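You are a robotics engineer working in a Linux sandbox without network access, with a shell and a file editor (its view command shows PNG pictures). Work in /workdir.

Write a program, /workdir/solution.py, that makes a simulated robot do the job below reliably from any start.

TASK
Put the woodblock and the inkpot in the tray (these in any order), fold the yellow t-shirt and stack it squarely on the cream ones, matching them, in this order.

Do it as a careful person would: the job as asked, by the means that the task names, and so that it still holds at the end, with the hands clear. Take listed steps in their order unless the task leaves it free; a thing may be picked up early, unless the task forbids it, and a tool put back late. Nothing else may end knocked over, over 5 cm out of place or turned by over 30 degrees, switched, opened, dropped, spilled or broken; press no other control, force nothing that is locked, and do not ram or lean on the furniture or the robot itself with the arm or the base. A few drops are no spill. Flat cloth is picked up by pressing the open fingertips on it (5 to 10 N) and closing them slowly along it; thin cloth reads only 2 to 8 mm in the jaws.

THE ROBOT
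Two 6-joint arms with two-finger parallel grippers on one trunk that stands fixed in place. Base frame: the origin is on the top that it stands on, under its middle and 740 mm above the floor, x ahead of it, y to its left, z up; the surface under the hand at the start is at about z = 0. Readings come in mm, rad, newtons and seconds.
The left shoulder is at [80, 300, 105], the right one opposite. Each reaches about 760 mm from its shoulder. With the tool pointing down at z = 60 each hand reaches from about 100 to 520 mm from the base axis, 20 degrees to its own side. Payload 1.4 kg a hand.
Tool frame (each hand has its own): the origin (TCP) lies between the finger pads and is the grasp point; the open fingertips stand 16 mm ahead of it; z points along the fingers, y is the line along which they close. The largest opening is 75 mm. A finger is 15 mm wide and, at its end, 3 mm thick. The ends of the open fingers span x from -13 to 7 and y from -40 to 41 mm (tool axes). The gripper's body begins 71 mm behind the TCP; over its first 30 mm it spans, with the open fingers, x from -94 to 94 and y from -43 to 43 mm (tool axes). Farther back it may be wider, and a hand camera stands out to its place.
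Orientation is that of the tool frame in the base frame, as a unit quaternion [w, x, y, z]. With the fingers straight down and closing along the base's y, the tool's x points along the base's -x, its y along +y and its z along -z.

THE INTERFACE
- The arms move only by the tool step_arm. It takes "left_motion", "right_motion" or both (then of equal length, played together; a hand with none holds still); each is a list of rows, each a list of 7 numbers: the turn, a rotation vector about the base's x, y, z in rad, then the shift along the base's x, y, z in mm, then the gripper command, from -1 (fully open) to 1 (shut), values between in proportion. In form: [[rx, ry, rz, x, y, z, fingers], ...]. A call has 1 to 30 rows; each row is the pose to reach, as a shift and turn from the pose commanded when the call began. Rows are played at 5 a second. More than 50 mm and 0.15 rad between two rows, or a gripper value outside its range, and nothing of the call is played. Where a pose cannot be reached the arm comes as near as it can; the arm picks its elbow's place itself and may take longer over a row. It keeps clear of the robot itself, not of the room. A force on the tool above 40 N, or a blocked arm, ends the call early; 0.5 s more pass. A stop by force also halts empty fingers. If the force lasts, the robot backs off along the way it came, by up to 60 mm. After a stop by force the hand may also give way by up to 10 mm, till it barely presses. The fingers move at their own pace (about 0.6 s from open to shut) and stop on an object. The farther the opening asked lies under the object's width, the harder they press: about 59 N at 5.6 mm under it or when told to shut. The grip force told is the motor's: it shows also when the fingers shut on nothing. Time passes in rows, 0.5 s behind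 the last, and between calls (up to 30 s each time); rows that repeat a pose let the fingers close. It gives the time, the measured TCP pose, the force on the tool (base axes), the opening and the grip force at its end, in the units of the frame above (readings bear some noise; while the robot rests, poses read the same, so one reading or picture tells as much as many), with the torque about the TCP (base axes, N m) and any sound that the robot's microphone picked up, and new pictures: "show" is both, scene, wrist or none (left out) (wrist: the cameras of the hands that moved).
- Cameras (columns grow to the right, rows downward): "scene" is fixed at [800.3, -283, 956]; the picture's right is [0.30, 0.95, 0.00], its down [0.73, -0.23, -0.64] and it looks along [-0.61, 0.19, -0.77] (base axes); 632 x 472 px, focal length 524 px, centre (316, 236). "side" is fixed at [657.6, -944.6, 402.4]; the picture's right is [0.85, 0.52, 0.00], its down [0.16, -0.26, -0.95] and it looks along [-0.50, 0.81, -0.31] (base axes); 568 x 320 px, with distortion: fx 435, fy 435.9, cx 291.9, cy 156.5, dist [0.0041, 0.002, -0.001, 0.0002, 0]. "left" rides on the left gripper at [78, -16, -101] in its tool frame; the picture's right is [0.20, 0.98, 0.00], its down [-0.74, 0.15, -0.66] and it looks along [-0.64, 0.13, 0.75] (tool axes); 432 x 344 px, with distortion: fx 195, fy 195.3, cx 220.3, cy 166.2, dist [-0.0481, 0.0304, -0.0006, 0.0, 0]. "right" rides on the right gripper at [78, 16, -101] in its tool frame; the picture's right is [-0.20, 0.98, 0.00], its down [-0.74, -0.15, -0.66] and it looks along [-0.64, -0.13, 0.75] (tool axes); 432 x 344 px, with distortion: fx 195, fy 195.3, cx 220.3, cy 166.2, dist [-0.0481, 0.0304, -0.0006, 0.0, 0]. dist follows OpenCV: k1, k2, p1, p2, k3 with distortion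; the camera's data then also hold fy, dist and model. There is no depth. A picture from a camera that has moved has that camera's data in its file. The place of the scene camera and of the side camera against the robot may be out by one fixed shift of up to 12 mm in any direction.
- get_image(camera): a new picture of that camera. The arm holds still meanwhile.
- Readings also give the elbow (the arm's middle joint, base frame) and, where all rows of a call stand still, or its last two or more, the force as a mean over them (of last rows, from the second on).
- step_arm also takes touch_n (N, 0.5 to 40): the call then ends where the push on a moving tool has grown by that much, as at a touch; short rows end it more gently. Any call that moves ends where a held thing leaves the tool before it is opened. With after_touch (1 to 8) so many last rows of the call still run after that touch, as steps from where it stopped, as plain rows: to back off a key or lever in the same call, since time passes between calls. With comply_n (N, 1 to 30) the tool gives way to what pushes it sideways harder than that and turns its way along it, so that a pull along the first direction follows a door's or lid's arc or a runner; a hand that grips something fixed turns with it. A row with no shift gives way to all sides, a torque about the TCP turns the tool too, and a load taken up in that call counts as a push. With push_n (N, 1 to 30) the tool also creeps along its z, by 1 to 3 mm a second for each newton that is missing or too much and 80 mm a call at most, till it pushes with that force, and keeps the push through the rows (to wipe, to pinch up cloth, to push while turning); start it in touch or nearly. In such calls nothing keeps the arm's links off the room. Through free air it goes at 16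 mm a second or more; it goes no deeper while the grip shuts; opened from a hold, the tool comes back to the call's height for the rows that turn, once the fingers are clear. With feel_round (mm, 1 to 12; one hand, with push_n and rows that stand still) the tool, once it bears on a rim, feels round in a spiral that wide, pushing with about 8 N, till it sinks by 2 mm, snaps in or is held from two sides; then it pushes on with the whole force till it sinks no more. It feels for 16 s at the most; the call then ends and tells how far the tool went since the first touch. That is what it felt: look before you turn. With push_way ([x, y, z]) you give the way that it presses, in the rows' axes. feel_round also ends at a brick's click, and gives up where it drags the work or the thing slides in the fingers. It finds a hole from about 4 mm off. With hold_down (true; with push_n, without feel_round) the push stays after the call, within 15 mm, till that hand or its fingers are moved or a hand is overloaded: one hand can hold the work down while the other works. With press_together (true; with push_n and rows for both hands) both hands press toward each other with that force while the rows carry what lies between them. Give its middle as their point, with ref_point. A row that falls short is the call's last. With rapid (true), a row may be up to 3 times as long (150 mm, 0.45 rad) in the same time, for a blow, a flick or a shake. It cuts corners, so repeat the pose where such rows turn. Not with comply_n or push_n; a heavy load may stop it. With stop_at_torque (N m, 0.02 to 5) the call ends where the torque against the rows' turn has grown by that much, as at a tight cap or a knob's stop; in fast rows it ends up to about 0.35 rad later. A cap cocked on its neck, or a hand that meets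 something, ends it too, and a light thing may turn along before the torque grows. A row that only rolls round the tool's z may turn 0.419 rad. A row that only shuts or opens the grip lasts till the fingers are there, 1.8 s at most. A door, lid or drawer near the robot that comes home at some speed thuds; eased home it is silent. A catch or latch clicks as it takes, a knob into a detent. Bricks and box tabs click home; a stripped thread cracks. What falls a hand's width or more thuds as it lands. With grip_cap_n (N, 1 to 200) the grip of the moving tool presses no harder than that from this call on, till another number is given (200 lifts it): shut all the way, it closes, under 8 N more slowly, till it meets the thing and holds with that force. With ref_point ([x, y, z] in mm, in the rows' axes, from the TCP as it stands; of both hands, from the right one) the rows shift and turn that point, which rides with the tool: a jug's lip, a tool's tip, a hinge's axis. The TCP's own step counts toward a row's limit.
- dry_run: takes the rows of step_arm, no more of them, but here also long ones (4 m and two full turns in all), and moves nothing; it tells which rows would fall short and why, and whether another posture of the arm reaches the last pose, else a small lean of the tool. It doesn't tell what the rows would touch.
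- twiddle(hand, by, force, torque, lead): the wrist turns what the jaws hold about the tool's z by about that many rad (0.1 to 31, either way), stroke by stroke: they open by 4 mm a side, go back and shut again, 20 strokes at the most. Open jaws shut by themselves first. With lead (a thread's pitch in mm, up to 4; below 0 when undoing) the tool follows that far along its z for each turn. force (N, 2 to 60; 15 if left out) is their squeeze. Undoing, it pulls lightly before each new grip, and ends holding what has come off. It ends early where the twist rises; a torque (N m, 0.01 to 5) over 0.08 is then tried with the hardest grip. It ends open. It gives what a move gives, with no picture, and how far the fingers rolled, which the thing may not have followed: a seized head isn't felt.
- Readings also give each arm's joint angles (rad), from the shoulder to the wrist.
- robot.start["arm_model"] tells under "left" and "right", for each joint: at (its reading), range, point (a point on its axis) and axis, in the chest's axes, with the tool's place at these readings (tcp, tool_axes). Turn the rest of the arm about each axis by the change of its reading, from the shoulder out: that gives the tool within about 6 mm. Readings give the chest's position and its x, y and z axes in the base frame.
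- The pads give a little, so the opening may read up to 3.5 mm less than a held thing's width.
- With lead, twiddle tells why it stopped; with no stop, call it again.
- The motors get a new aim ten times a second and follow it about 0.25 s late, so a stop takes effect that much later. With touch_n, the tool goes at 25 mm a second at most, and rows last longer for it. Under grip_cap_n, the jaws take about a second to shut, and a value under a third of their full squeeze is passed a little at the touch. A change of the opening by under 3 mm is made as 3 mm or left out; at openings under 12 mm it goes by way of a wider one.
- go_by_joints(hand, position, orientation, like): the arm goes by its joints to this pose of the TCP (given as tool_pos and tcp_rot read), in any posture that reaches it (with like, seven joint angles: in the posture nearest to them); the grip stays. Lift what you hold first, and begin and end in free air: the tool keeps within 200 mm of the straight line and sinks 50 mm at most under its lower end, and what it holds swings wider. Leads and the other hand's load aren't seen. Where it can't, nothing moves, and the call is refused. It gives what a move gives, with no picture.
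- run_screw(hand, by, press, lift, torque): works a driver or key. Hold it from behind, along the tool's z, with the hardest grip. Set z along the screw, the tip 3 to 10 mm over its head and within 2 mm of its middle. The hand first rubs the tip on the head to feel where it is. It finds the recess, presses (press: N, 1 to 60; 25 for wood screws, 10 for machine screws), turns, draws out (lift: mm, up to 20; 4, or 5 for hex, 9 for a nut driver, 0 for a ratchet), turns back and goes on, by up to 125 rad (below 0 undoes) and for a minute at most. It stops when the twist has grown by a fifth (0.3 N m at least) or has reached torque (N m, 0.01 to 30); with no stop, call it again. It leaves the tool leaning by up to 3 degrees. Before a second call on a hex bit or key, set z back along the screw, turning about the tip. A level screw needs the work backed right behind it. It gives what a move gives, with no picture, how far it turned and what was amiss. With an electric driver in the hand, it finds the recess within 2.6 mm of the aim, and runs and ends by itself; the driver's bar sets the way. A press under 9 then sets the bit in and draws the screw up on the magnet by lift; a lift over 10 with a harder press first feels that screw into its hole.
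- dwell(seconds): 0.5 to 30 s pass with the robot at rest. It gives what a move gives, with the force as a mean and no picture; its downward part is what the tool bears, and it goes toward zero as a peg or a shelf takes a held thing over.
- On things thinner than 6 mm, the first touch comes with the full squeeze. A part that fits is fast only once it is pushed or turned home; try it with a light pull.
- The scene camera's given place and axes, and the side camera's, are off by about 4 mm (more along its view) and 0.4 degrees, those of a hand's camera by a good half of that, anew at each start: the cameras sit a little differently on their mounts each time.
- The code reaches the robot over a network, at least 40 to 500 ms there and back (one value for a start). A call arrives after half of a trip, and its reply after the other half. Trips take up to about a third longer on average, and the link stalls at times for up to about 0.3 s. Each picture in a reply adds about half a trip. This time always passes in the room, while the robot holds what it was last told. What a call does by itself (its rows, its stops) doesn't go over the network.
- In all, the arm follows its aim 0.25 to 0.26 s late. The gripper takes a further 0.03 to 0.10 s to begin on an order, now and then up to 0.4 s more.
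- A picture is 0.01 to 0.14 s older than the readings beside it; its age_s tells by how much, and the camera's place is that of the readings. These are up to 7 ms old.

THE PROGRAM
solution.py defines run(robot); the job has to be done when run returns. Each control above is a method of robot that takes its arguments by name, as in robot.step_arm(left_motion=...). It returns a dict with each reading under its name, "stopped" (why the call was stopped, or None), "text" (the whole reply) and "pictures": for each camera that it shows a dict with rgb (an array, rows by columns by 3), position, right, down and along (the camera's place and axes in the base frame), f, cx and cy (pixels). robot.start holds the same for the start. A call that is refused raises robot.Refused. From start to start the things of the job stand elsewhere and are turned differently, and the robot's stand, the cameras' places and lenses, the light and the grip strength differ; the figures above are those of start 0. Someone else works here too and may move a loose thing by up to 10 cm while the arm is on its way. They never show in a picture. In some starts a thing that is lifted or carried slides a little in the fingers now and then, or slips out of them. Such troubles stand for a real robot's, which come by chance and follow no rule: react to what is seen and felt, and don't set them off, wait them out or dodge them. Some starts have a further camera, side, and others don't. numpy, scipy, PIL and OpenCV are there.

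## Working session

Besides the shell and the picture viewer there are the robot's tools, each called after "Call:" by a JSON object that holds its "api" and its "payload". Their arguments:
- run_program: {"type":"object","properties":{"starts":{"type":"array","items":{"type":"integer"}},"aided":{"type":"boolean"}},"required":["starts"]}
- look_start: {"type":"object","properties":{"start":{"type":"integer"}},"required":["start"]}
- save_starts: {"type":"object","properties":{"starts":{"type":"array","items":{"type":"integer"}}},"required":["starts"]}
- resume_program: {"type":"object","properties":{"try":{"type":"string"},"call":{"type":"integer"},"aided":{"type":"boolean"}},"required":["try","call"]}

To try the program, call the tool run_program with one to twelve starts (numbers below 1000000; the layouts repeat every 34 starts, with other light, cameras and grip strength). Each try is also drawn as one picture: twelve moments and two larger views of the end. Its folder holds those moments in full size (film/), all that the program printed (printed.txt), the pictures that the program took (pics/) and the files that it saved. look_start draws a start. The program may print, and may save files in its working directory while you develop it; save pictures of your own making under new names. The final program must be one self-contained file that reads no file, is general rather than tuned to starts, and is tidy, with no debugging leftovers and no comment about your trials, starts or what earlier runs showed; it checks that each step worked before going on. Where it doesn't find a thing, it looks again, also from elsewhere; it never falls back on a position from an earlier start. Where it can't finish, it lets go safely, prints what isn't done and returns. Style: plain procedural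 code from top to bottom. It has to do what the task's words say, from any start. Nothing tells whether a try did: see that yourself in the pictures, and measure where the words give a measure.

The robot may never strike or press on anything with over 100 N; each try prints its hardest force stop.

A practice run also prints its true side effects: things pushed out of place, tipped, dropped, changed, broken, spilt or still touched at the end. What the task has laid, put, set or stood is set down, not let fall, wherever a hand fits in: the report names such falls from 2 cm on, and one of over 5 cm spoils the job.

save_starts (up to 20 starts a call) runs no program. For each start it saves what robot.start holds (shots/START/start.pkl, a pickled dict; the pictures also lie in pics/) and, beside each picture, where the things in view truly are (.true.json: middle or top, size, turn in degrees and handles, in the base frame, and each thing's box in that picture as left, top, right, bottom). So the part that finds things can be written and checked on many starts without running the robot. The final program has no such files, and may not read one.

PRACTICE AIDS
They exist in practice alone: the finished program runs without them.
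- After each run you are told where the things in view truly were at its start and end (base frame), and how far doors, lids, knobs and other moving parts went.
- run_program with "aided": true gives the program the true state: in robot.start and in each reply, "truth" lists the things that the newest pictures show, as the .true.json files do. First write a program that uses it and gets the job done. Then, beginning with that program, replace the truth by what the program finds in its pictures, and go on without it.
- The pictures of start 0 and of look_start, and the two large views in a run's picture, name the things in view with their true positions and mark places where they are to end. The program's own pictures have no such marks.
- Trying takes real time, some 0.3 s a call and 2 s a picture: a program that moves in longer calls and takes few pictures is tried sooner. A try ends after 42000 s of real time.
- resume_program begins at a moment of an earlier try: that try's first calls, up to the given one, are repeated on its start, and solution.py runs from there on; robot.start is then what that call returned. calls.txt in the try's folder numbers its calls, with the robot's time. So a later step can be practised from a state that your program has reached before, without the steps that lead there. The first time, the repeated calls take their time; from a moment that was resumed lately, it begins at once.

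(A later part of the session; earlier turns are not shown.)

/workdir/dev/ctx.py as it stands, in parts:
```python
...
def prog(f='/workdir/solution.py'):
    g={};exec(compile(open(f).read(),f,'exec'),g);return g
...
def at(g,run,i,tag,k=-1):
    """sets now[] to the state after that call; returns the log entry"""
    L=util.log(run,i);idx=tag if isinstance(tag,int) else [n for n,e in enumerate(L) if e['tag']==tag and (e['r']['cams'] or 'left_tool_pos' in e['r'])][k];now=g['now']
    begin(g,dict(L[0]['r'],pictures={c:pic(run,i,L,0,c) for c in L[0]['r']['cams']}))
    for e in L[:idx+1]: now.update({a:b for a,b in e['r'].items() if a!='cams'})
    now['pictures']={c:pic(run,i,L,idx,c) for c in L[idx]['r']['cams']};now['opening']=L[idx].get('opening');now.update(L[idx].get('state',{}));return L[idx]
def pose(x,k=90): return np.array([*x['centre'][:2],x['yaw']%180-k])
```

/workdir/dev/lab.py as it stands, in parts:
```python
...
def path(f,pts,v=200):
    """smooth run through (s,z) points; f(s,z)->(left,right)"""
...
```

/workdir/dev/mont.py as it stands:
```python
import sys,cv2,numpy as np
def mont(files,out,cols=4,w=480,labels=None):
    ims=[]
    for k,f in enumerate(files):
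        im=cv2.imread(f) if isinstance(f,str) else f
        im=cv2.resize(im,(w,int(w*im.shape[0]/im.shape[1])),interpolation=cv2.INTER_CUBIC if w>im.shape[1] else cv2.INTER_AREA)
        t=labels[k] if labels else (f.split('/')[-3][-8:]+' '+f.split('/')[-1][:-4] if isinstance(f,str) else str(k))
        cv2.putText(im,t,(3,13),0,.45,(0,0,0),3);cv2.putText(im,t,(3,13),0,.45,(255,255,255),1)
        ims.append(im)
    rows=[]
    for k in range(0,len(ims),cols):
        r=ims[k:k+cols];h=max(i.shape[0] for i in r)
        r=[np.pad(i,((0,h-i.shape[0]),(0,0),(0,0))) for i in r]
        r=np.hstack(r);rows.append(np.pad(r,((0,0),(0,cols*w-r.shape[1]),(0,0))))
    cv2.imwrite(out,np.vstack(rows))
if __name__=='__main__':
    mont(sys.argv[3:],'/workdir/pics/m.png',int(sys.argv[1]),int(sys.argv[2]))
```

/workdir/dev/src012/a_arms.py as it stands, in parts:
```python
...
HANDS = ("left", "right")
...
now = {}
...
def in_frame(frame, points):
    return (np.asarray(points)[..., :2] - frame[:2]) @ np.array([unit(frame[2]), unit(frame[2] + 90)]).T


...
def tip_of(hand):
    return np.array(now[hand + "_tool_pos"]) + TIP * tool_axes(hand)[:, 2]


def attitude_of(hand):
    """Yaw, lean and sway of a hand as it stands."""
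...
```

View /workdir/pics/m1.png

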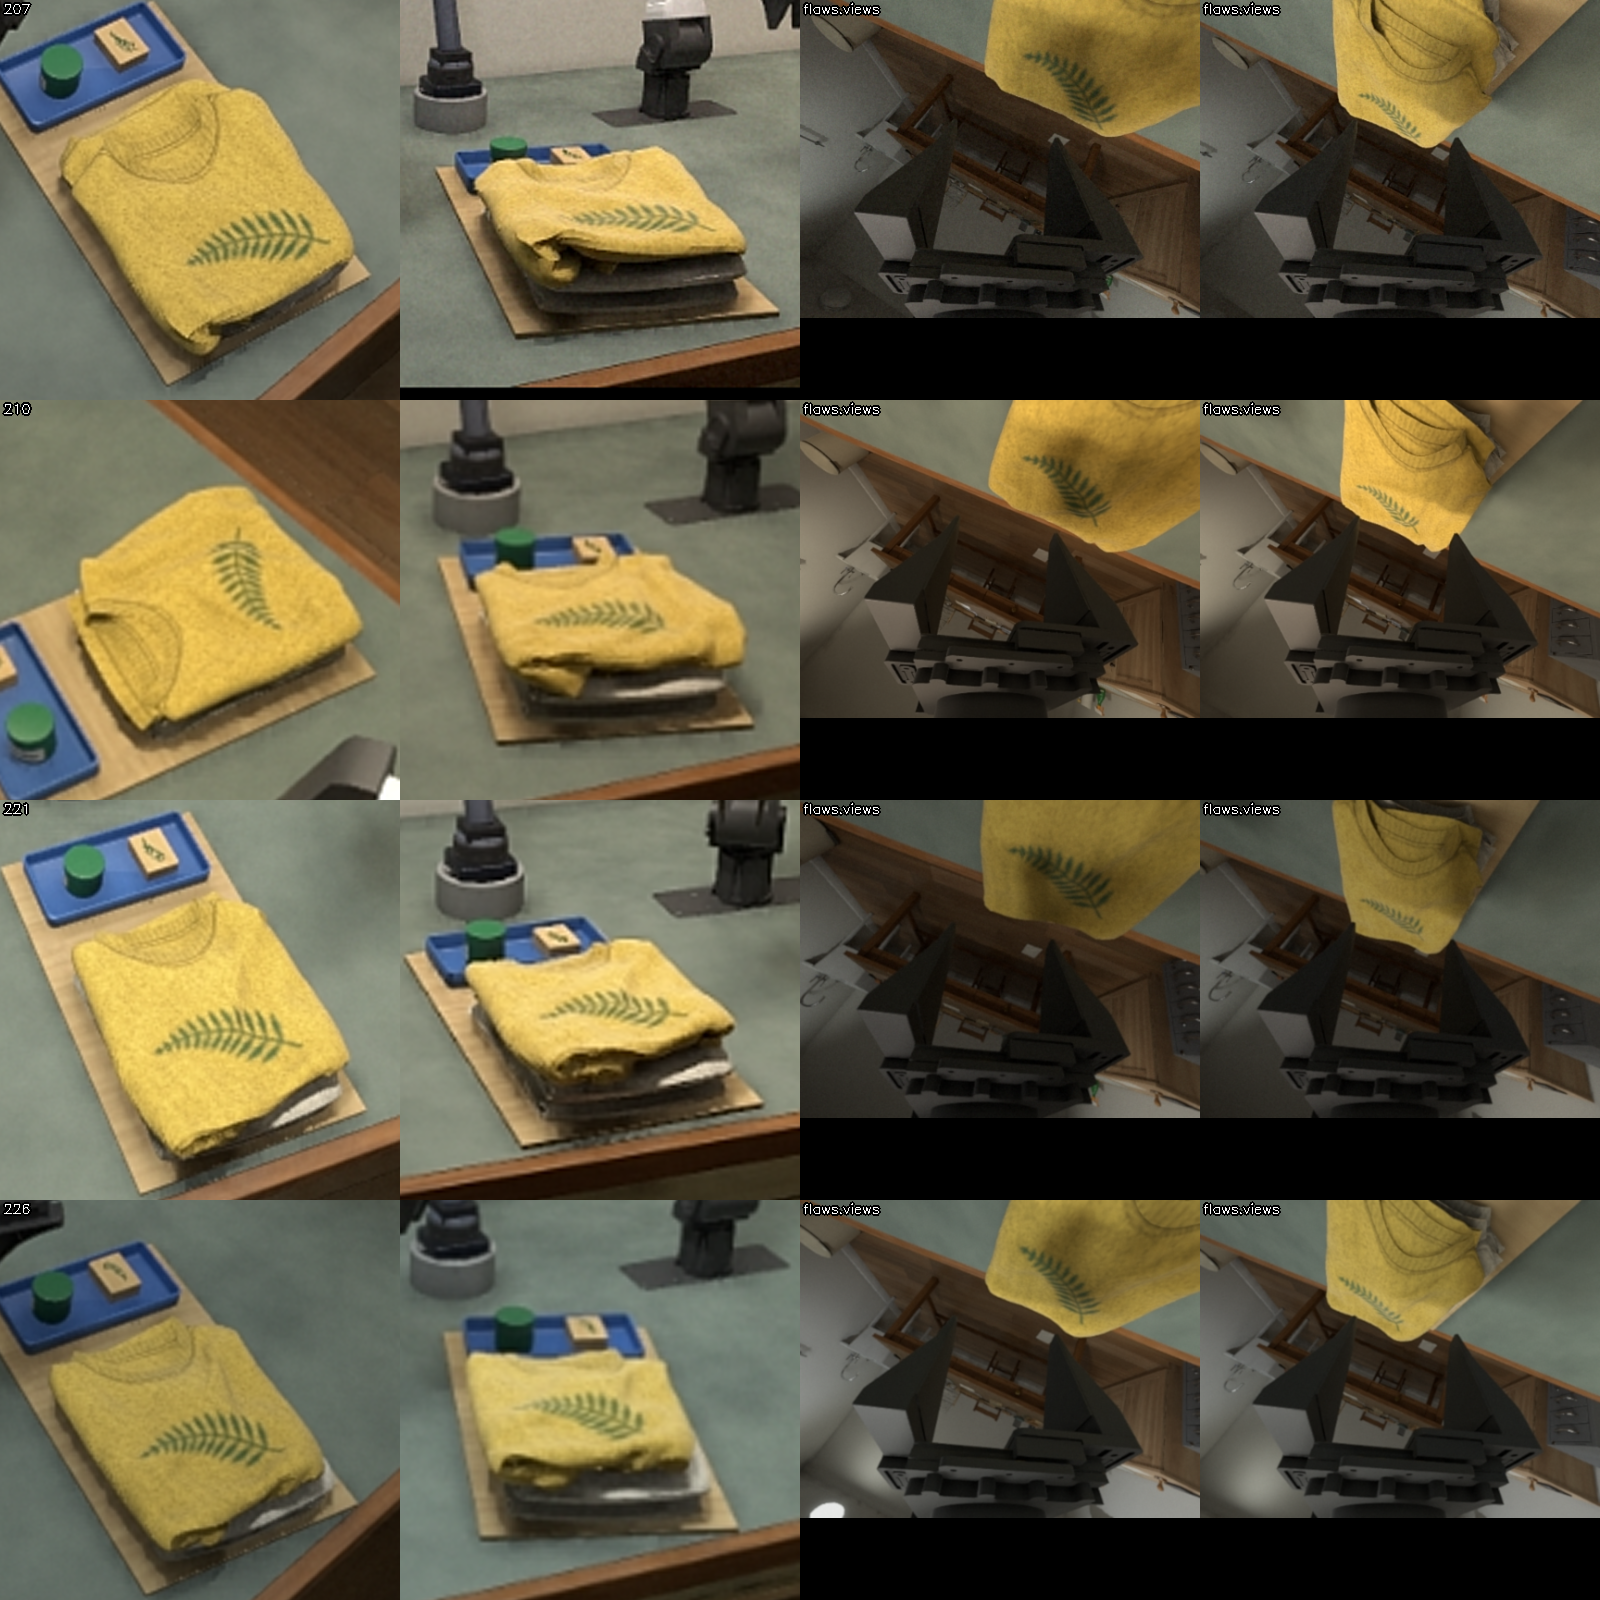

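View /workdir/pics/m.png

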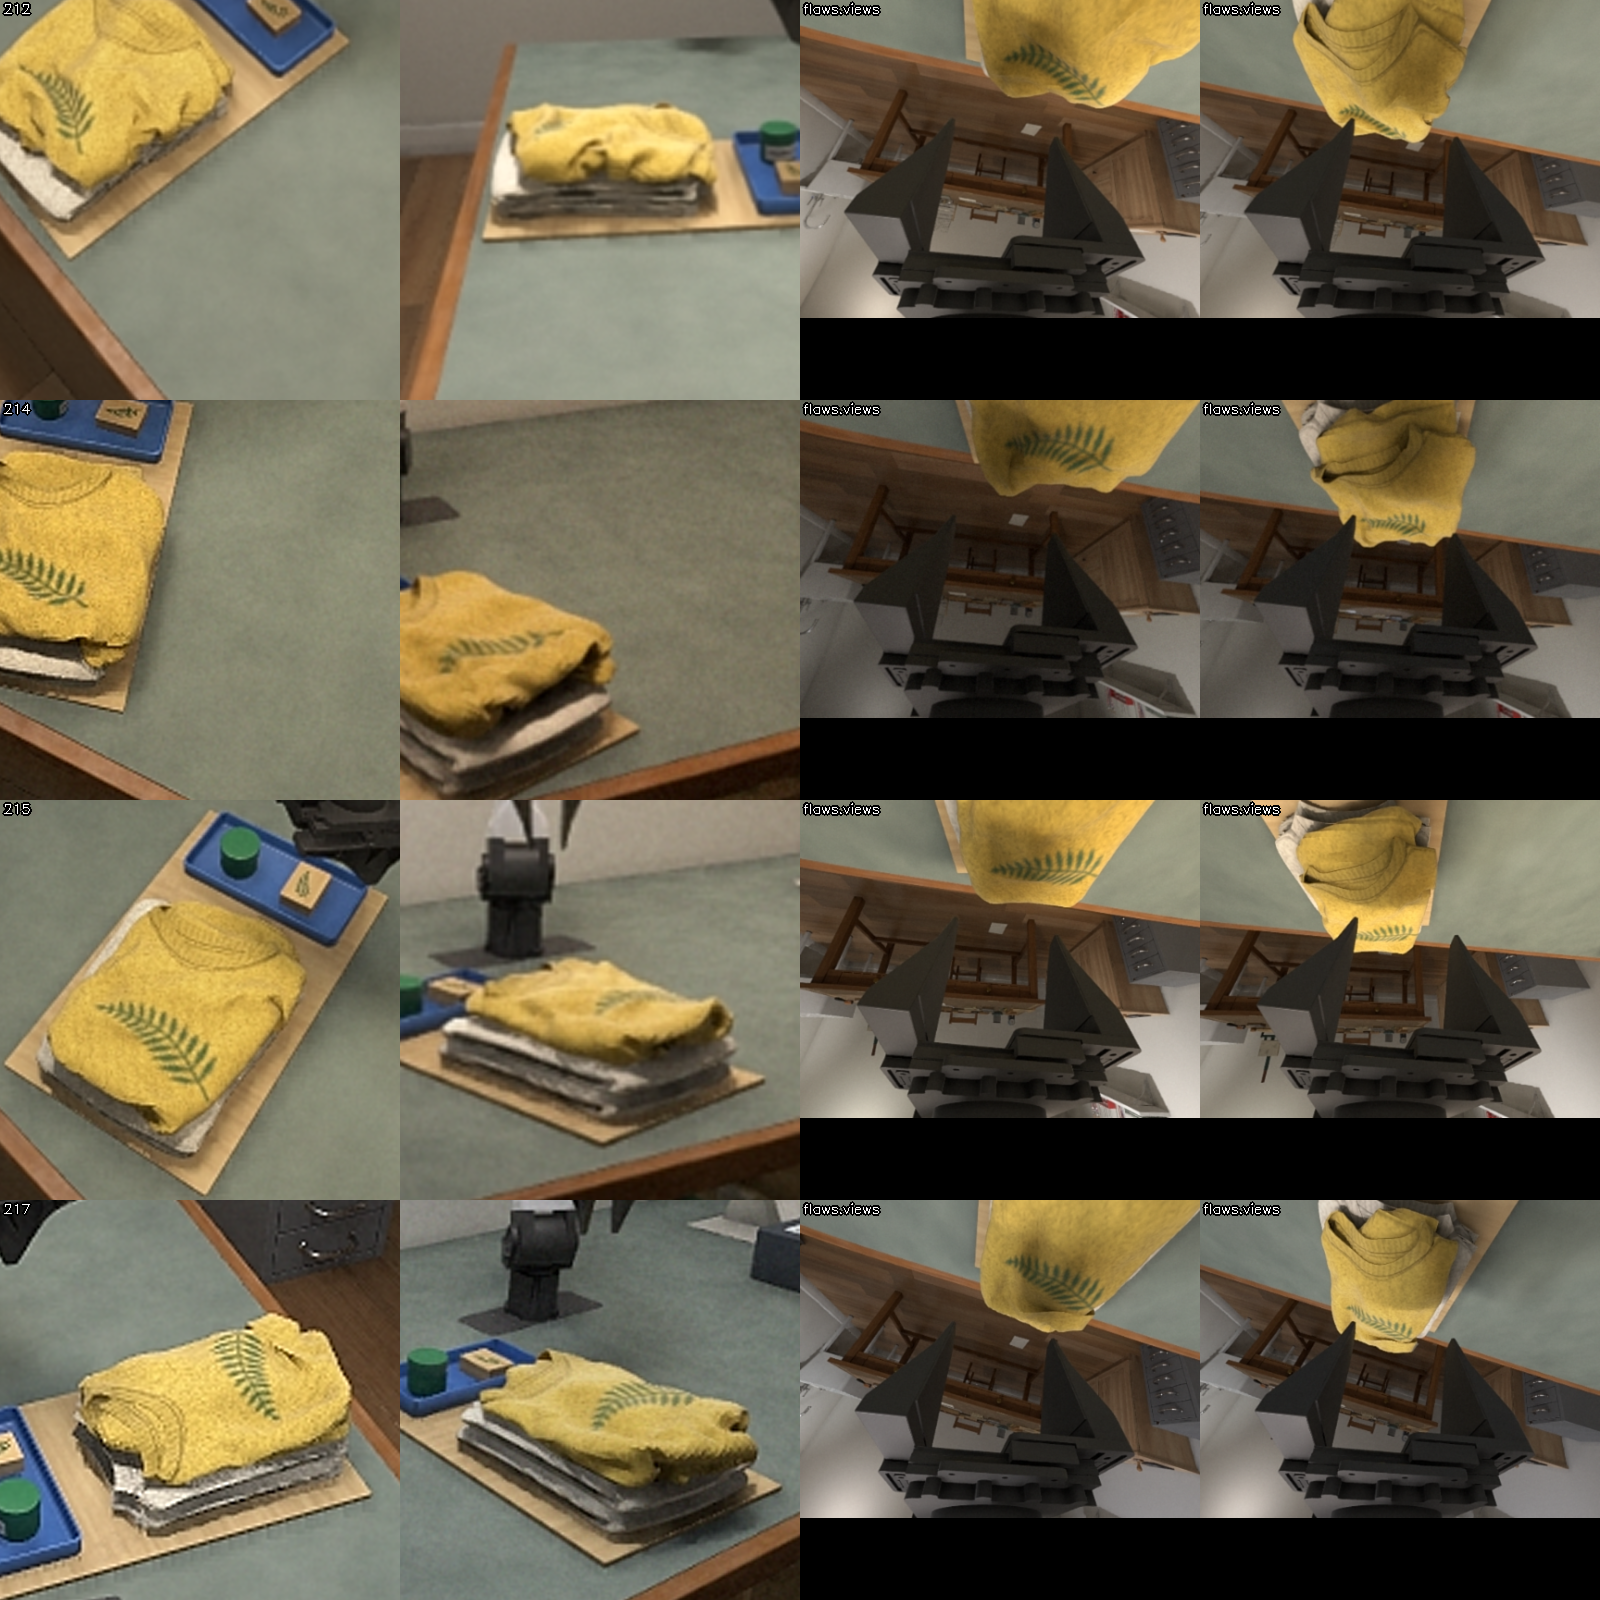

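```bash
cd /workdir; cat > dev/t20.py <<'E'
"""side folds by numbers: t20.py run ids"""
import sys;sys.path.insert(0,'/workdir/dev')
from ctx import *
g=prog();globals().update({k:v for k,v in g.items() if k not in('run',)})
np.set_printoptions(precision=0,suppress=True,linewidth=220)
run=int(sys.argv[1])
for i in map(int,sys.argv[2:]):
    L=util.log(run,i);N={x[0]:x for e in L for x in e.get('notes',[])};side=N['target'][3];col=N['lengths'][2]
    n=[n for n,e in enumerate(L) if any(x[0]=='lengths' for x in e.get('notes',[]))][0]
    T=pose([x for e in L[:n+1] for x in e['r'].get('truth') or [] if x['name'].startswith('folded') and x['centre'][2]>30][-1])
    y=util.yel(L[n]);print(i,'side',side,'pile',T,'shift',L[n]['state']['scene shift'][:2],'collar est',in_frame(T,col),'%.0f'%(col[2]-T[2]),'neck',in_frame(T,y['neck']),'hem',in_frame(T,y['own_corners'][:2]).ravel(),'sh',in_frame(T,y['own_corners'][2:]).ravel(),'corners',in_frame(T,y['corners']).ravel())
    f=[m for m in range(n,len(L)) if L[m]['tag']=='fold_sides.carry' and 'left_tool_pos' in L[m]['r']];f=[f[0]-1]+f
    for m in f:
        at(g,run,i,m);y=util.yel(L[m])
        s='   '.join('%s %s z%.0f %s w%.1f'%(h[0],in_frame(T,tip_of(h)),tip_of(h)[2]-48,np.array(attitude_of(h))-[T[2],0,0],now[h+'_grip_width']) for h in HANDS)
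        if y: s+='  neck %s %.0f  own %s'%(in_frame(T,y['neck']),y['neck'][2]-48,np.c_[in_frame(T,y['own_corners']),np.array(y['own_corners'])[:,2]-48].ravel())
        print('    ',s)
E
python3 dev/t20.py 12 207 210 221 226 205 212 214 215 217 223
```

```text
207 side 1 pile [430. -12.  -9.] shift [ -1. -10.] collar est [-113.  -46.] -2 neck [-100.  -46.] hem [ -55. -158.  -72.   34.] sh [ -12.  125.   28. -226.] corners [  50.  134.  -81.   96.  -67. -195.   85. -183.]
     l [67. 41.] z11 [-10.  20. -56.] w4.4   r [-52.  48.] z7 [-2. 27.  2.] w8.5  neck [-92.  -3.] 6  own [ -64. -137.  -46.  -68.   51.    0.   -1.  126.  -47.    5. -217.  -34.]
     l [85. 65.] z344 [ -6.  45. -73.] w4.4   r [-33.  46.] z339 [ 1. 11. 72.] w7.9  neck [-69.  41.] 284  own [-78.  62. 102. -51.  53. 340. -34.  91. 246.  31.  31.  44.]
     l [  94. -107.] z165 [ -8.  30. -70.] w4.4   r [ -34. -113.] z160 [ 1.  1. 46.] w7.9  neck [ -71. -131.] 108  own [ -90.  -33.    1.  -49. -108.  157.  -23.  -76.   55.   24.   17.    5.]
     l [96. 49.] z29 [ -6.  20. -55.] w4.4   r [-32.  47.] z35 [-1. 30.  2.] w7.7  neck [-71.  -2.] 10  own [-89. -33.   1. -42.  51.  19. -32. -35.   8.  25.  19.   0.]
     l [91. 61.] z14 [ -7.  20. -55.] w4.4   r [-37.  58.] z20 [ 0. 30.  0.] w7.8  neck [-73.   5.] 6  own [-90. -32.   1. -45.  56.   7. -32. -33.   7.  25.  19.   0.]
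210 side 1 pile [362. -27. -12.] shift [-7. 14.] collar est [-132.  -40.] -0 neck [-116.  -49.] hem [ -44. -153.  -87.   86.] sh [ -21.  120.  -15. -182.] corners [  56.  104. -107.   91.  -81. -175.   70. -192.]
     l [62. 43.] z10 [ -3.   5. -56.] w3.6   r [-70.  55.] z10 [-1. 21.  2.] w4.7  neck [-116.  -17.] 2  own [ -50. -143.  -47.  -84.   82.    2.   -9.  121.  -41.  -14. -180.  -47.]
     l [84. 81.] z364 [ -1.  38. -75.] w3.6   r [-49.  50.] z361 [-0.  0. 64.] w4.3  neck [-83.  41.] 280  own [-66.  78. 115. -74.  67. 325.  -1. 103. 278.  39.  31.  63.]
     l [ 86. -97.] z165 [ -3.  21. -60.] w3.6   r [ -54. -114.] z168 [ 1.  0. 36.] w4.3  neck [ -92. -125.] 90  own [ -72.    7.   10.  -80. -103.  125.    5.  -61.   81.   36.   16.    1.]
     l [91. 59.] z29 [ -2.  10. -50.] w3.6   r [-51.  52.] z28 [-1. 16.  1.] w4.3  neck [-88. -22.] 8  own [-72.  15.   1. -69.  28.   8.  17.   9.  11.  36.  16.   1.]
     l [87. 71.] z12 [ -2.  10. -51.] w3.6   r [-52.  60.] z16 [ 0. 15.  0.] w4.3  neck [-90. -15.] 9  own [-72.  15.   1. -71.  29.   8.  16.   8.  13.  36.  16.   1.]
221 side 1 pile [353.  -2.   2.] shift [-14.  -1.] collar est [-124.  -43.] -0 neck [-108.  -38.] hem [ -21. -181. -104.   38.] sh [   7.  115.  -13. -215.] corners [  82. -199.   72.  104. -127.   37.  -57. -209.]
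     l [64. 49.] z8 [ -1.   1. -56.] w5.8   r [-52.  41.] z6 [ 0. 22. -0.] w6.9  neck [-105.  -13.] 7  own [ -24. -172.  -46. -102.   47.    1.    8.  114.  -42.   -4. -194.  -31.]
     l [80. 77.] z335 [  2.  27. -66.] w5.5   r [-40.  54.] z342 [ 2.  8. 69.] w6.7  neck [-94.  57.] 277  own [ -45.   94.   63. -100.   58.  329.  -16.  106.  249.   -4.   34.   44.]
     l [ 89. -98.] z169 [ -1.  16. -50.] w5.5   r [ -35. -119.] z165 [ 2.  5. 40.] w6.4  neck [ -86. -133.] 101  own [ -33.   34.    4.  -89. -121.  150.    3.  -70.   64.   15.   18.    1.]
     l [85. 61.] z26 [  1.   4. -55.] w5.5   r [-41.  51.] z33 [ 2. 11.  1.] w6.4  neck [-93.  -6.] 6  own [-33.  36.   1. -97.  57.  11.  -2. -30.  16.  15.  18.   1.]
     l [85. 67.] z17 [ -0.   5. -55.] w5.5   r [-42.  56.] z15 [ 2. 10. -0.] w6.4  neck [-94.  -5.] 5  own [-33.  36.   0. -99.  57.   1.  -3. -29.  16.  15.  18.   1.]
226 side 1 pile [389. -15. -15.] shift [-20.  16.] collar est [-132.  -48.] 0 neck [-117.  -46.] hem [ -21. -190. -114.   59.] sh [   1.  113.  -21. -199.] corners [  72.  102. -133.   63.  -65. -197.   91. -193.]
     l [53. 46.] z16 [ -2.   5. -55.] w5.9   r [-55.  37.] z4 [ 1. 21.  0.] w5.1  neck [-112.  -20.] 6  own [ -23. -184.  -46. -111.   77.  -13.    5.  114.  -45.  -18. -188.  -37.]
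     l [68. 74.] z330 [  0.  40. -72.] w5.9   r [-35.  45.] z338 [ 1. -0. 68.] w4.8  neck [-93.  33.] 278  own [-52.  68.  68. -95.  48. 291. -17.  88. 229. -15.  17.  43.]
     l [  75. -101.] z167 [ -2.  25. -60.] w5.9   r [ -41. -125.] z169 [ 2.  0. 36.] w4.8  neck [ -93. -141.] 110  own [ -48.   20.    9.  -93. -116.  120.   -4.  -88.   52.    4.   -3.    1.]
     l [76. 51.] z30 [ -0.   9. -55.] w5.9   r [-41.  41.] z30 [ 0. 20.  1.] w4.8  neck [-94. -13.] 6  own [-45.  25.   2. -93.   2.   1.   2. -54.  13.   3.  -3.   0.]
     l [77. 60.] z20 [ -2.  10. -57.] w5.9   r [-40.  50.] z14 [ 1. 20. -0.] w4.8  neck [-94.  -4.] 7  own [-45.  25.   1. -93.   5.   1.   1. -49.  14.   3.  -3.   1.]
205 side -1 pile [405. 149. -16.] shift [-3.  0.] collar est [-114.   36.] 1 neck [-95.  35.] hem [-57. -72. -44. 134.] sh [  -2.  180.    4. -130.] corners [  65.  209.  -53.  200.  -90.  -95.   71. -138.]
     l [ 76. -58.] z12 [  0.  20. -56.] w7.3   r [-15. -52.] z8 [ 4. 44.  3.] w6.5  neck [-80.  15.] 11  own [ -54.  -70.    1.  -39.  123.  -47.    3.  176.  -45.    2. -130.  -43.]
     l [ 83. -74.] z342 [ -2.  39. -72.] w7.3   r [ -2. -62.] z331 [ 5. 25. 66.] w6.2  neck [-66. -61.] 264  own [-49. -99. 261. -63. -50.  86.  17. -28.  41.  32. -80. 224.]
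     l [95. 99.] z160 [  1.  38. -61.] w7.3   r [  2. 104.] z165 [ 2. 16. 66.] w6.2  neck [-64.  99.] 100  own [-48.  61.  97. -83.  15.   1.   1.   0.  13.  22.  81.  48.]
     l [ 82. -58.] z26 [-3. 17.  1.] w6.8   r [-19. -51.] z31 [ 4. 25. 70.] w6.2  neck [-84.   3.] 20  own [-59. -11.   3. -84.   5.   1.  -1.  -4.   9.   4.  46.  20.]
     l [ 92. -64.] z16 [-1. 20.  0.] w7.0   r [-10. -66.] z19 [ 4. 26. 71.] w6.2  neck [-79. -14.] 20  own [-61. -20.   7. -84.   5.   1.   0.  -4.   8.   1.  36.  21.]
212 side -1 pile [451. 149.   0.] shift [-5. -1.] collar est [-126.   42.] 1 neck [-110.   42.] hem [ -80.  -61. -110.  142.] sh [ -11.  245.    4. -123.] corners [  65. -123.   -4.  257. -120.  147. -106. -100.]
     l [ 26. -56.] z14 [ -3.  15. -60.] w6.1   r [-47. -45.] z10 [ 5. 38.  2.] w4.8  neck [-95.   5.] 7  own [ -78.  -58.    1. -112.  140.  -46.  -24.  224.  -39.   -4. -136.  -46.]
     l [ 44. -67.] z331 [ -1.  29. -72.] w3.8   r [-25. -58.] z332 [ 5. 34. 65.] w4.5  neck [-73. -55.] 278  own [-64. -67. 297. -83. -46.  80. -18.  20.  56.  25. -89. 207.]
     l [49. 99.] z163 [ -4.  30. -50.] w3.8   r [-29. 111.] z164 [ 4. 31. 60.] w4.5  neck [-80. 117.] 109  own [-68.  99. 129. -97.  14.   1.  -9.  28.   1.  22.  79.  39.]
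     l [ 46. -53.] z28 [-5. 24.  0.] w3.5   r [-37. -44.] z35 [ 4. 35. 71.] w4.5  neck [-86.  -6.] 32  own [-80. -25.  21. -97.  13.   1.  -9.  28.   1.  19.  51.  38.]
     l [ 52. -61.] z12 [-4. 24.  0.] w3.5   r [-30. -60.] z21 [ 4. 36. 71.] w4.5  neck [-83. -27.] 30  own [-77. -43.  17. -97.  11.   1.  -9.  28.   1.  16.  41.  39.]
214 side -1 pile [453. 205.  15.] shift [-1. -5.] collar est [-128.   38.] 2 neck [-103.   34.] hem [-104.  -71.  -67.  156.] sh [ -46.  164.   25. -138.] corners [  34. -155.   57.  179.  -91.  184. -126.  -78.]
     l [ 48. -60.] z11 [  1. -11. -51.] w4.3   r [-45. -42.] z14 [ 6. 45.  3.] w6.8  neck [-90.  14.] 5  own [-107.  -71.    0.  -66.  152.  -47.  -33.  148.  -40.   13. -130.  -40.]
     l [ 69. -64.] z328 [  1.  26. -70.] w4.2   r [-36. -59.] z320 [ 9. 49. 69.] w6.5  neck [-66. -43.] 248  own [-73. -85. 266. -56. -69.  66.  17.  -2.  31.  62. -93. 237.]
     l [ 72. 109.] z166 [ -0.  21. -55.] w4.2   r [-32. 115.] z163 [ 5. 40. 70.] w6.5  neck [-68. 125.] 90  own [-72.  84. 110. -73.  18.  14.   2.   7.   1.  59.  86.  65.]
     l [ 73. -51.] z29 [-1. 25.  0.] w3.6   r [-26. -48.] z30 [ 5. 26. 70.] w6.5  neck [-64.   1.] 17  own [-69. -56.   3. -65.  -0.   6.   1.   7.   1.  56.  20.  15.]
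     l [ 75. -60.] z14 [ 0. 25. -0.] w3.6   r [-28. -56.] z21 [ 5. 26. 71.] w6.5  neck [-65.  -7.] 14  own [-68. -57.   2. -65.  -1.   3.   1.   6.   1.  54.  12.  14.]
215 side -1 pile [416. 120.  12.] shift [-26.  -8.] collar est [-132.   45.] 2 neck [-101.   30.] hem [-75. -70. -36. 132.] sh [ -20.  169.   42. -131.] corners [  50. -148.   78.  179.  -61.  203. -114.  -63.]
     l [ 60. -59.] z13 [ -0. -15. -50.] w4.7   r [-67. -25.] z15 [ 1. 28.  3.] w7.1  neck [-89.  13.] 12  own [ -73.  -50.    0.  -35.  132.  -47.  -13.  159.  -42.   39. -125.  -47.]
     l [ 77. -70.] z331 [ -1.  22. -71.] w4.8   r [-59. -49.] z330 [ 1. 29. 65.] w6.6  neck [-73. -31.] 262  own [ -58.  -51.  303.  -61.  -73.   39.  -17.  -23.   29.   68. -107.  230.]
     l [ 85. 105.] z168 [ -2.  11. -55.] w4.8   r [-56. 133.] z174 [-0. 20. 56.] w6.6  neck [-72. 138.] 99  own [-56. 123. 142. -67. -29.   1. -23.  -2.   8.  66.  63.  67.]
     l [ 78. -59.] z25 [-2. 29.  0.] w4.6   r [-51. -36.] z32 [-0.  6. 75.] w6.5  neck [-69.   9.] 31  own [-51. -38.  17. -66. -37.   1. -22.  -3.   5.  69.  30.  22.]
     l [ 82. -64.] z18 [-2. 30. -0.] w4.6   r [-53. -46.] z18 [ 0.  6. 76.] w6.7  neck [-71.   1.] 25  own [-54. -46.   5. -67. -39.   1. -22.  -3.   5.  68.  26.  24.]
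217 side -1 pile [382.  62.  -1.] shift [-8. 13.] collar est [-132.   43.] 1 neck [-108.   15.] hem [-102.  -66.  -54.  164.] sh [ -45.  236.   41. -156.] corners [  50. -167.   73.  182.  -50.  242. -113.  -84.]
     l [ 65. -56.] z9 [ -1.   0. -60.] w6.1   r [-50. -39.] z11 [ 1. 22.  3.] w4.2  neck [-92.  -9.] 6  own [-101.  -69.    1.  -54.  160.  -39.  -41.  216.  -44.   35. -146.  -47.]
     l [ 77. -68.] z325 [  2.  25. -71.] w6.1   r [-45. -51.] z338 [ 1. 23. 56.] w3.8  neck [-79. -52.] 272  own [ -63.  -93.  236.   -8. -107.   62.  -27.   -6.   42.   60. -105.  223.]
     l [ 78. 104.] z174 [ -1.  16. -55.] w6.1   r [-48. 120.] z172 [ 2. 15. 46.] w3.8  neck [-84. 114.] 107  own [-66.  60.  77.   3. -58.  21. -21.  -4.   2.  62.  59.  64.]
     l [ 80. -51.] z29 [-2. 25. -0.] w6.1   r [-42. -44.] z33 [ 1. 16. 65.] w3.8  neck [-82.  -7.] 23  own [-70.  34.  16.  -2. -68.   1. -21.  -5.   2.  65.  35.  26.]
     l [ 83. -59.] z14 [-1. 25.  0.] w6.1   r [-43. -50.] z25 [ 3. 17. 67.] w3.8  neck [-82. -14.] 22  own [-69.  28.  16.  -2. -69.   1. -21.  -5.   2.  67.  27.  26.]
223 side -1 pile [410. 190.  -5.] shift [-8. 23.] collar est [-116.   38.] 3 neck [-94.  20.] hem [-91. -61. -33. 152.] sh [ -52.  224.   55. -132.] corners [  78.  185.  -52.  224. -111.  -78.   69. -158.]
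     l [ 82. -69.] z15 [  2.  16. -61.] w4.8   r [-38. -27.] z21 [ 6. 49.  5.] w6.0  neck [-76.  -1.] 5  own [ -90.  -64.    2.  -31.  146.  -47.  -31.  213.  -36.   42. -130.  -47.]
     l [ 98. -77.] z355 [  3.  30. -75.] w4.8   r [-22. -56.] z332 [ 8. 39. 64.] w5.6  neck [-49. -53.] 249  own [  74. -137.  164.   45.  -92.   42.   41.  -26.   30.   88. -137.  250.]
     l [ 93. 101.] z165 [  1.  36. -69.] w4.8   r [-34. 123.] z163 [ 5. 24. 70.] w5.6  neck [-62. 105.] 82  own [ 63.  -0.  39.  33. -77.  11.   7.   5.   0.  74.  51.  56.]
     l [ 89. -59.] z30 [-1. 19. -0.] w4.4   r [-36. -34.] z33 [ 6. 16. 72.] w5.6  neck [-71.  -0.] 2  own [ 62. -24.  17.  39. -84.   1.   6.   5.   1.  72.  40.  21.]
     l [ 94. -64.] z15 [ 2. 19.  0.] w4.4   r [-34. -46.] z28 [ 7. 17. 72.] w5.6  neck [-71. -10.] 1  own [ 63. -27.  14.  40. -85.   1.   5.   2.   0.  70.  36.  24.]
```

```bash
cd /workdir; cat dev/t16.py dev/t9.py | head -60; C=4 W=400 python3 dev/t18.py 12 take_shoulders.hover:left:0,take_shoulders.pinch:left:0,take_shoulders.pinch:left:1,take_shoulders.clear_view:scene:0:500 204 233 221 214
```

```text
"""replays the wrist fit at the shoulders on logged pictures"""
import sys;sys.path.insert(0,'/workdir/dev')
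from t9 import *
ims=[];labs=[];hand=sys.argv[2]
for spec in sys.argv[3:]:
    run,i,k=map(int,(spec+':0').split(':')[:3]);L=util.log(run,i)
    idx=[n for n,e in enumerate(L) if e['tag']=='take_shoulders.hover'][k]
    col=[n for e in L[:idx] for n in e.get('notes',[]) if n[0]=='collar1'][-1][2]
    at(g,run,i,idx);t=tip_of(hand);sh=shirt_map(look(hand),4)*(np.linalg.norm(GRID-t[:2],axis=-1)<125)
    now['notes']=[];p=aim_at_shoulder(hand,col,SHOULDERS[hand],0.);n2=now['notes'][-1]
    im,px=top(look(hand),t,110,4,sh);line(im,px,col,(0,0,255));line(im,px,(*placed(col,*n2[2]),col[2]),(255,0,0));cv2.circle(im,tuple(px(p)),4,(255,0,255),-1)
    ims.append(im);labs.append('%d %s %.1f'%(i,n2[2].round(),n2[1]))
mont(ims,'/workdir/pics/m.png',6,300,labs)
"""shoulders: scene from above with its collar fit (red), wrist views with local fits (blue), aims (magenta). specs id:k"""
import sys;sys.path.insert(0,'/workdir/dev')
from ctx import *
g=parts('a','b','c','e');globals().update({k:v for k,v in g.items() if k[0]!='_'});run=int(sys.argv[1]);ims=[];labs=[]
np.set_printoptions(precision=0,suppress=True,linewidth=200,legacy='1.25')
N=400
def top(c,t,R,z,sh=None):
    st=np.arange(N)*2*R/N-R;G=t[:2]+np.stack(np.meshgrid(st,st,indexing='ij'),-1)
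    im=from_above(c,c['rgb'][...,::-1],z,G).astype(np.uint8)
    if sh is not None:
        v=read_map(sh,G);im[abs(v)<.05]//=2
        cv2.drawContours(im,cv2.findContours((v>0).astype(np.uint8),cv2.RETR_LIST,cv2.CHAIN_APPROX_NONE)[0],-1,(0,255,0),1)
    return im,lambda P:(((np.asarray(P)[...,:2]-t[:2])[...,::-1]+R)*N/2/R).astype(np.int32)
def line(im,px,fr,cc):
    a=np.arange(-140,141,4.);cv2.polylines(im,[px(np.array([placed(fr,np.interp(abs(v),EDGE_ACROSS,EDGE_BELOW),v) for v in a]))],False,cc,1)
    for v in(-102,-54,54,102): cv2.circle(im,tuple(px(placed(fr,np.interp(abs(v),EDGE_ACROSS,EDGE_BELOW),v))),2,cc,-1)
if __name__=='__main__':
  for spec in sys.argv[2:]:
    i,k=map(int,(spec+':0').split(':')[:2]);L=util.log(run,i)
    idx=[n for n,e in enumerate(L) if e['tag']=='take_shoulders.hover'][k]
    c1=[n for e in L[:idx] for n in e.get('notes',[]) if n[0]=='collar1'][-1];col=c1[2];c2=[n for n in L[idx]['notes'] if n[0]=='collar2']
    at(g,run,i,idx+1);aims={h:tip_of(h) for h in HANDS}
    at(g,run,i,max(n for n in range(idx) if 'scene' in L[n]['r']['cams']));c=look('scene');z=4 if aims['left'][2]<40 else 60
    im,px=top(c,placed(col,90,0),220,z);line(im,px,col,(0,0,255))
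    for h in HANDS: cv2.circle(im,tuple(px(aims[h])),3,(255,0,255),-1)
    ims.append(im);labs.append('%d scene %.1f %s'%(i,c1[1],now['scene shift'][:2]))
    at(g,run,i,idx)
    for h,n2 in zip(HANDS,c2):
        c=look(h);t=tip_of(h);sh=shirt_map(c,z)*(np.linalg.norm(GRID-t[:2],axis=-1)<125)
        im,px=top(c,t,130,z,sh);line(im,px,col,(0,0,255));line(im,px,(*placed(col,*n2[2]),col[2]),(255,0,0));cv2.circle(im,tuple(px(aims[h])),3,(255,0,255),-1)
        ims.append(im);labs.append('%d %s %s %.1f'%(i,h[0],n2[2].round(),n2[1]))
  mont(ims,'/workdir/pics/m.png',int(__import__('os').environ.get('C',3)),N,labs)
```

View /workdir/pics/m.png

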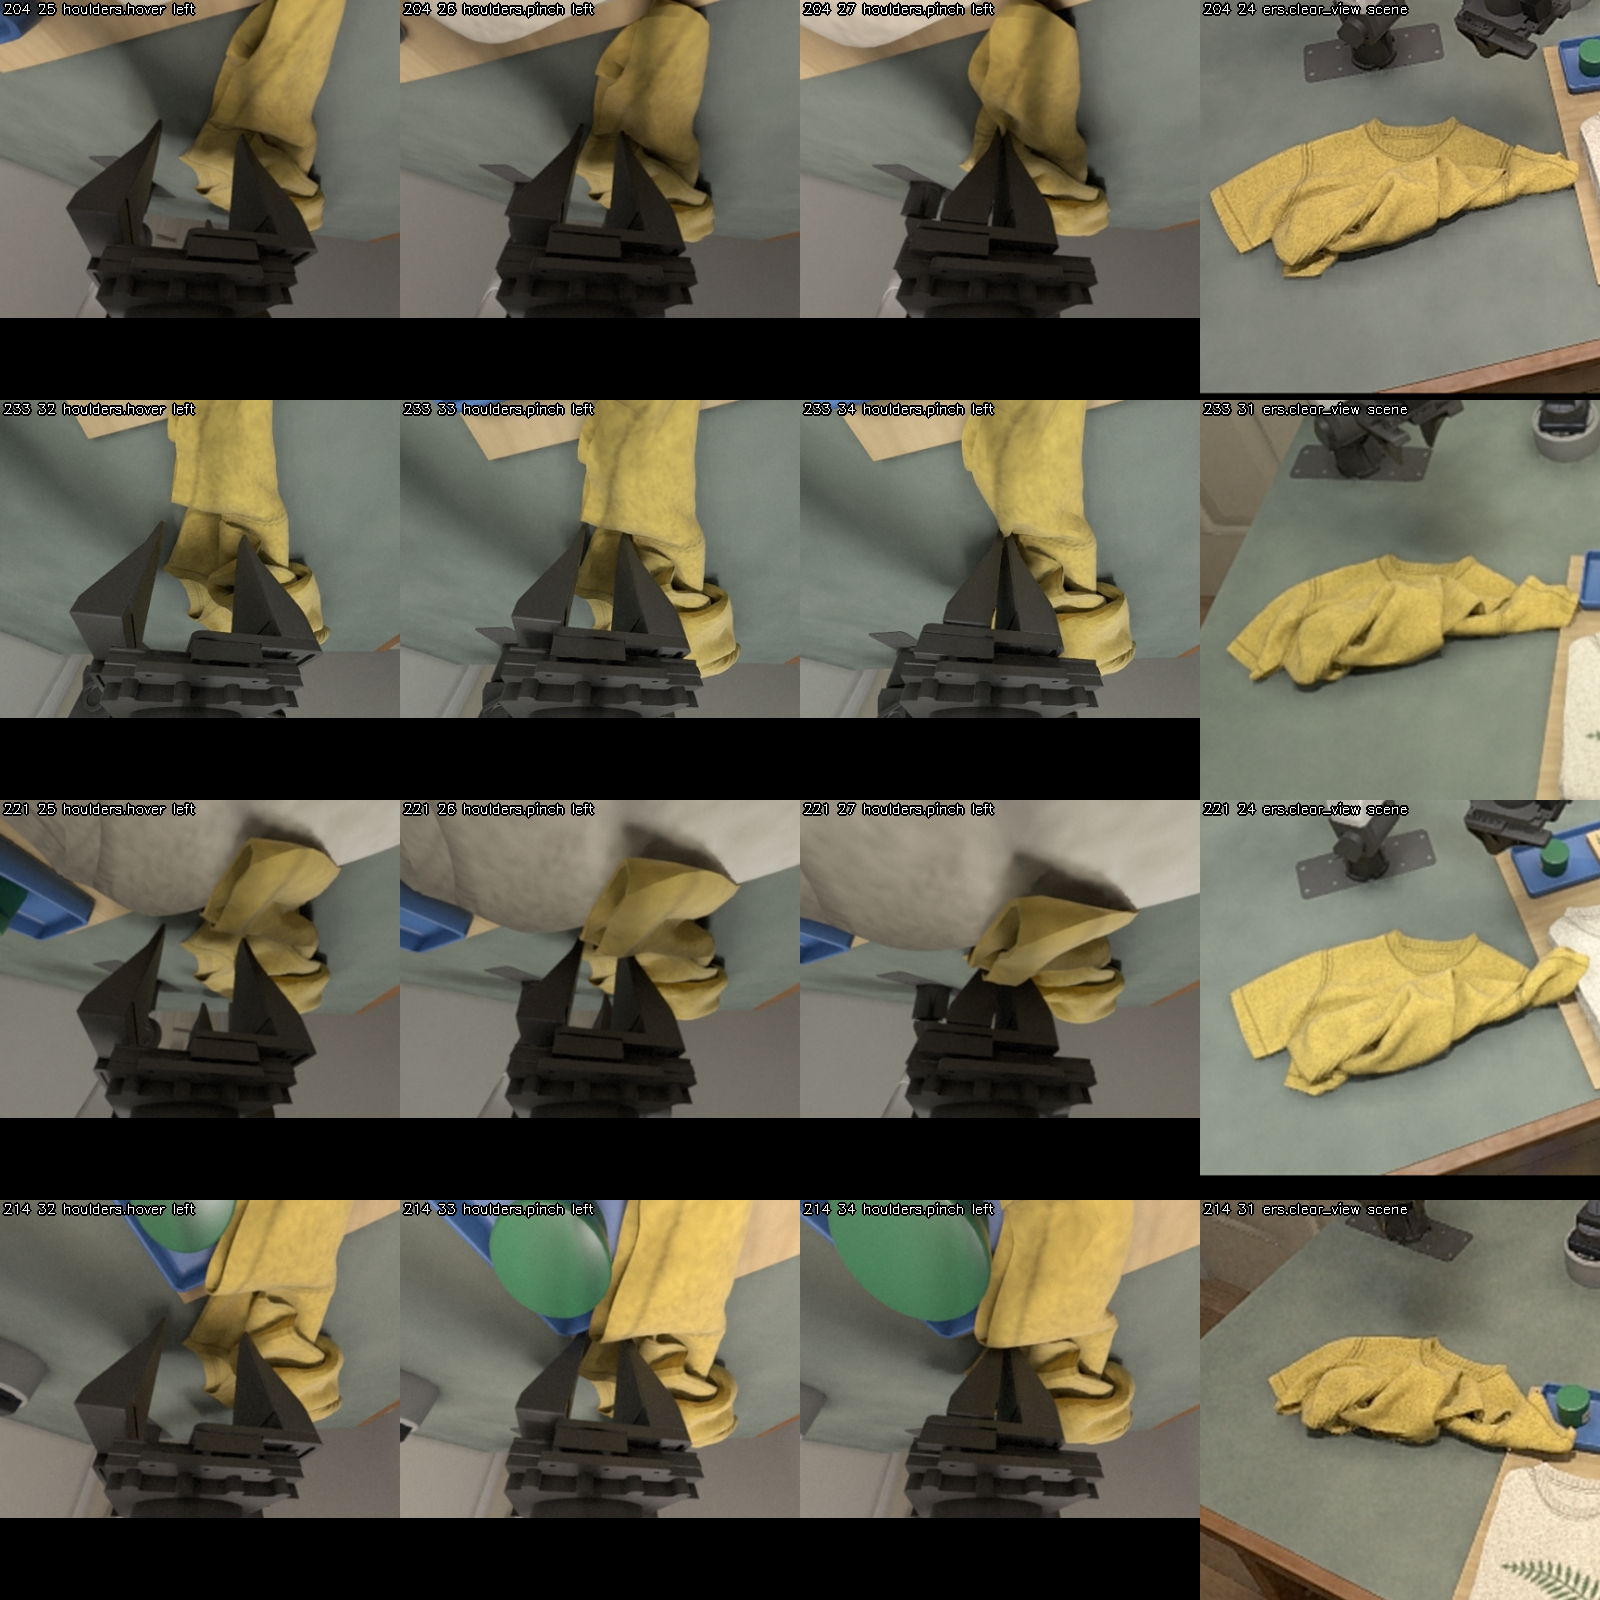

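```bash
cd /workdir; C=4 W=400 python3 dev/t18.py 12 drag_out.clear_view:scene:-1:380,drag_out.hover:right:0,drag_out.pinch:right:1,drag_out.let_go:right:0 204 233 221; ls runs/012_start204 runs/012_start204/film
```

```text
runs/012_start204:
calls.txt
film
film.png
log.pkl
pics
printed.txt
solution.py

runs/012_start204/film:
00_0s.png
01_8s.png
02_20s.png
03_40s.png
04_51s.png
05_58s.png
06_69s.png
07_78s.png
08_95s.png
09_112s.png
10_126s.png
11_135s.png
```

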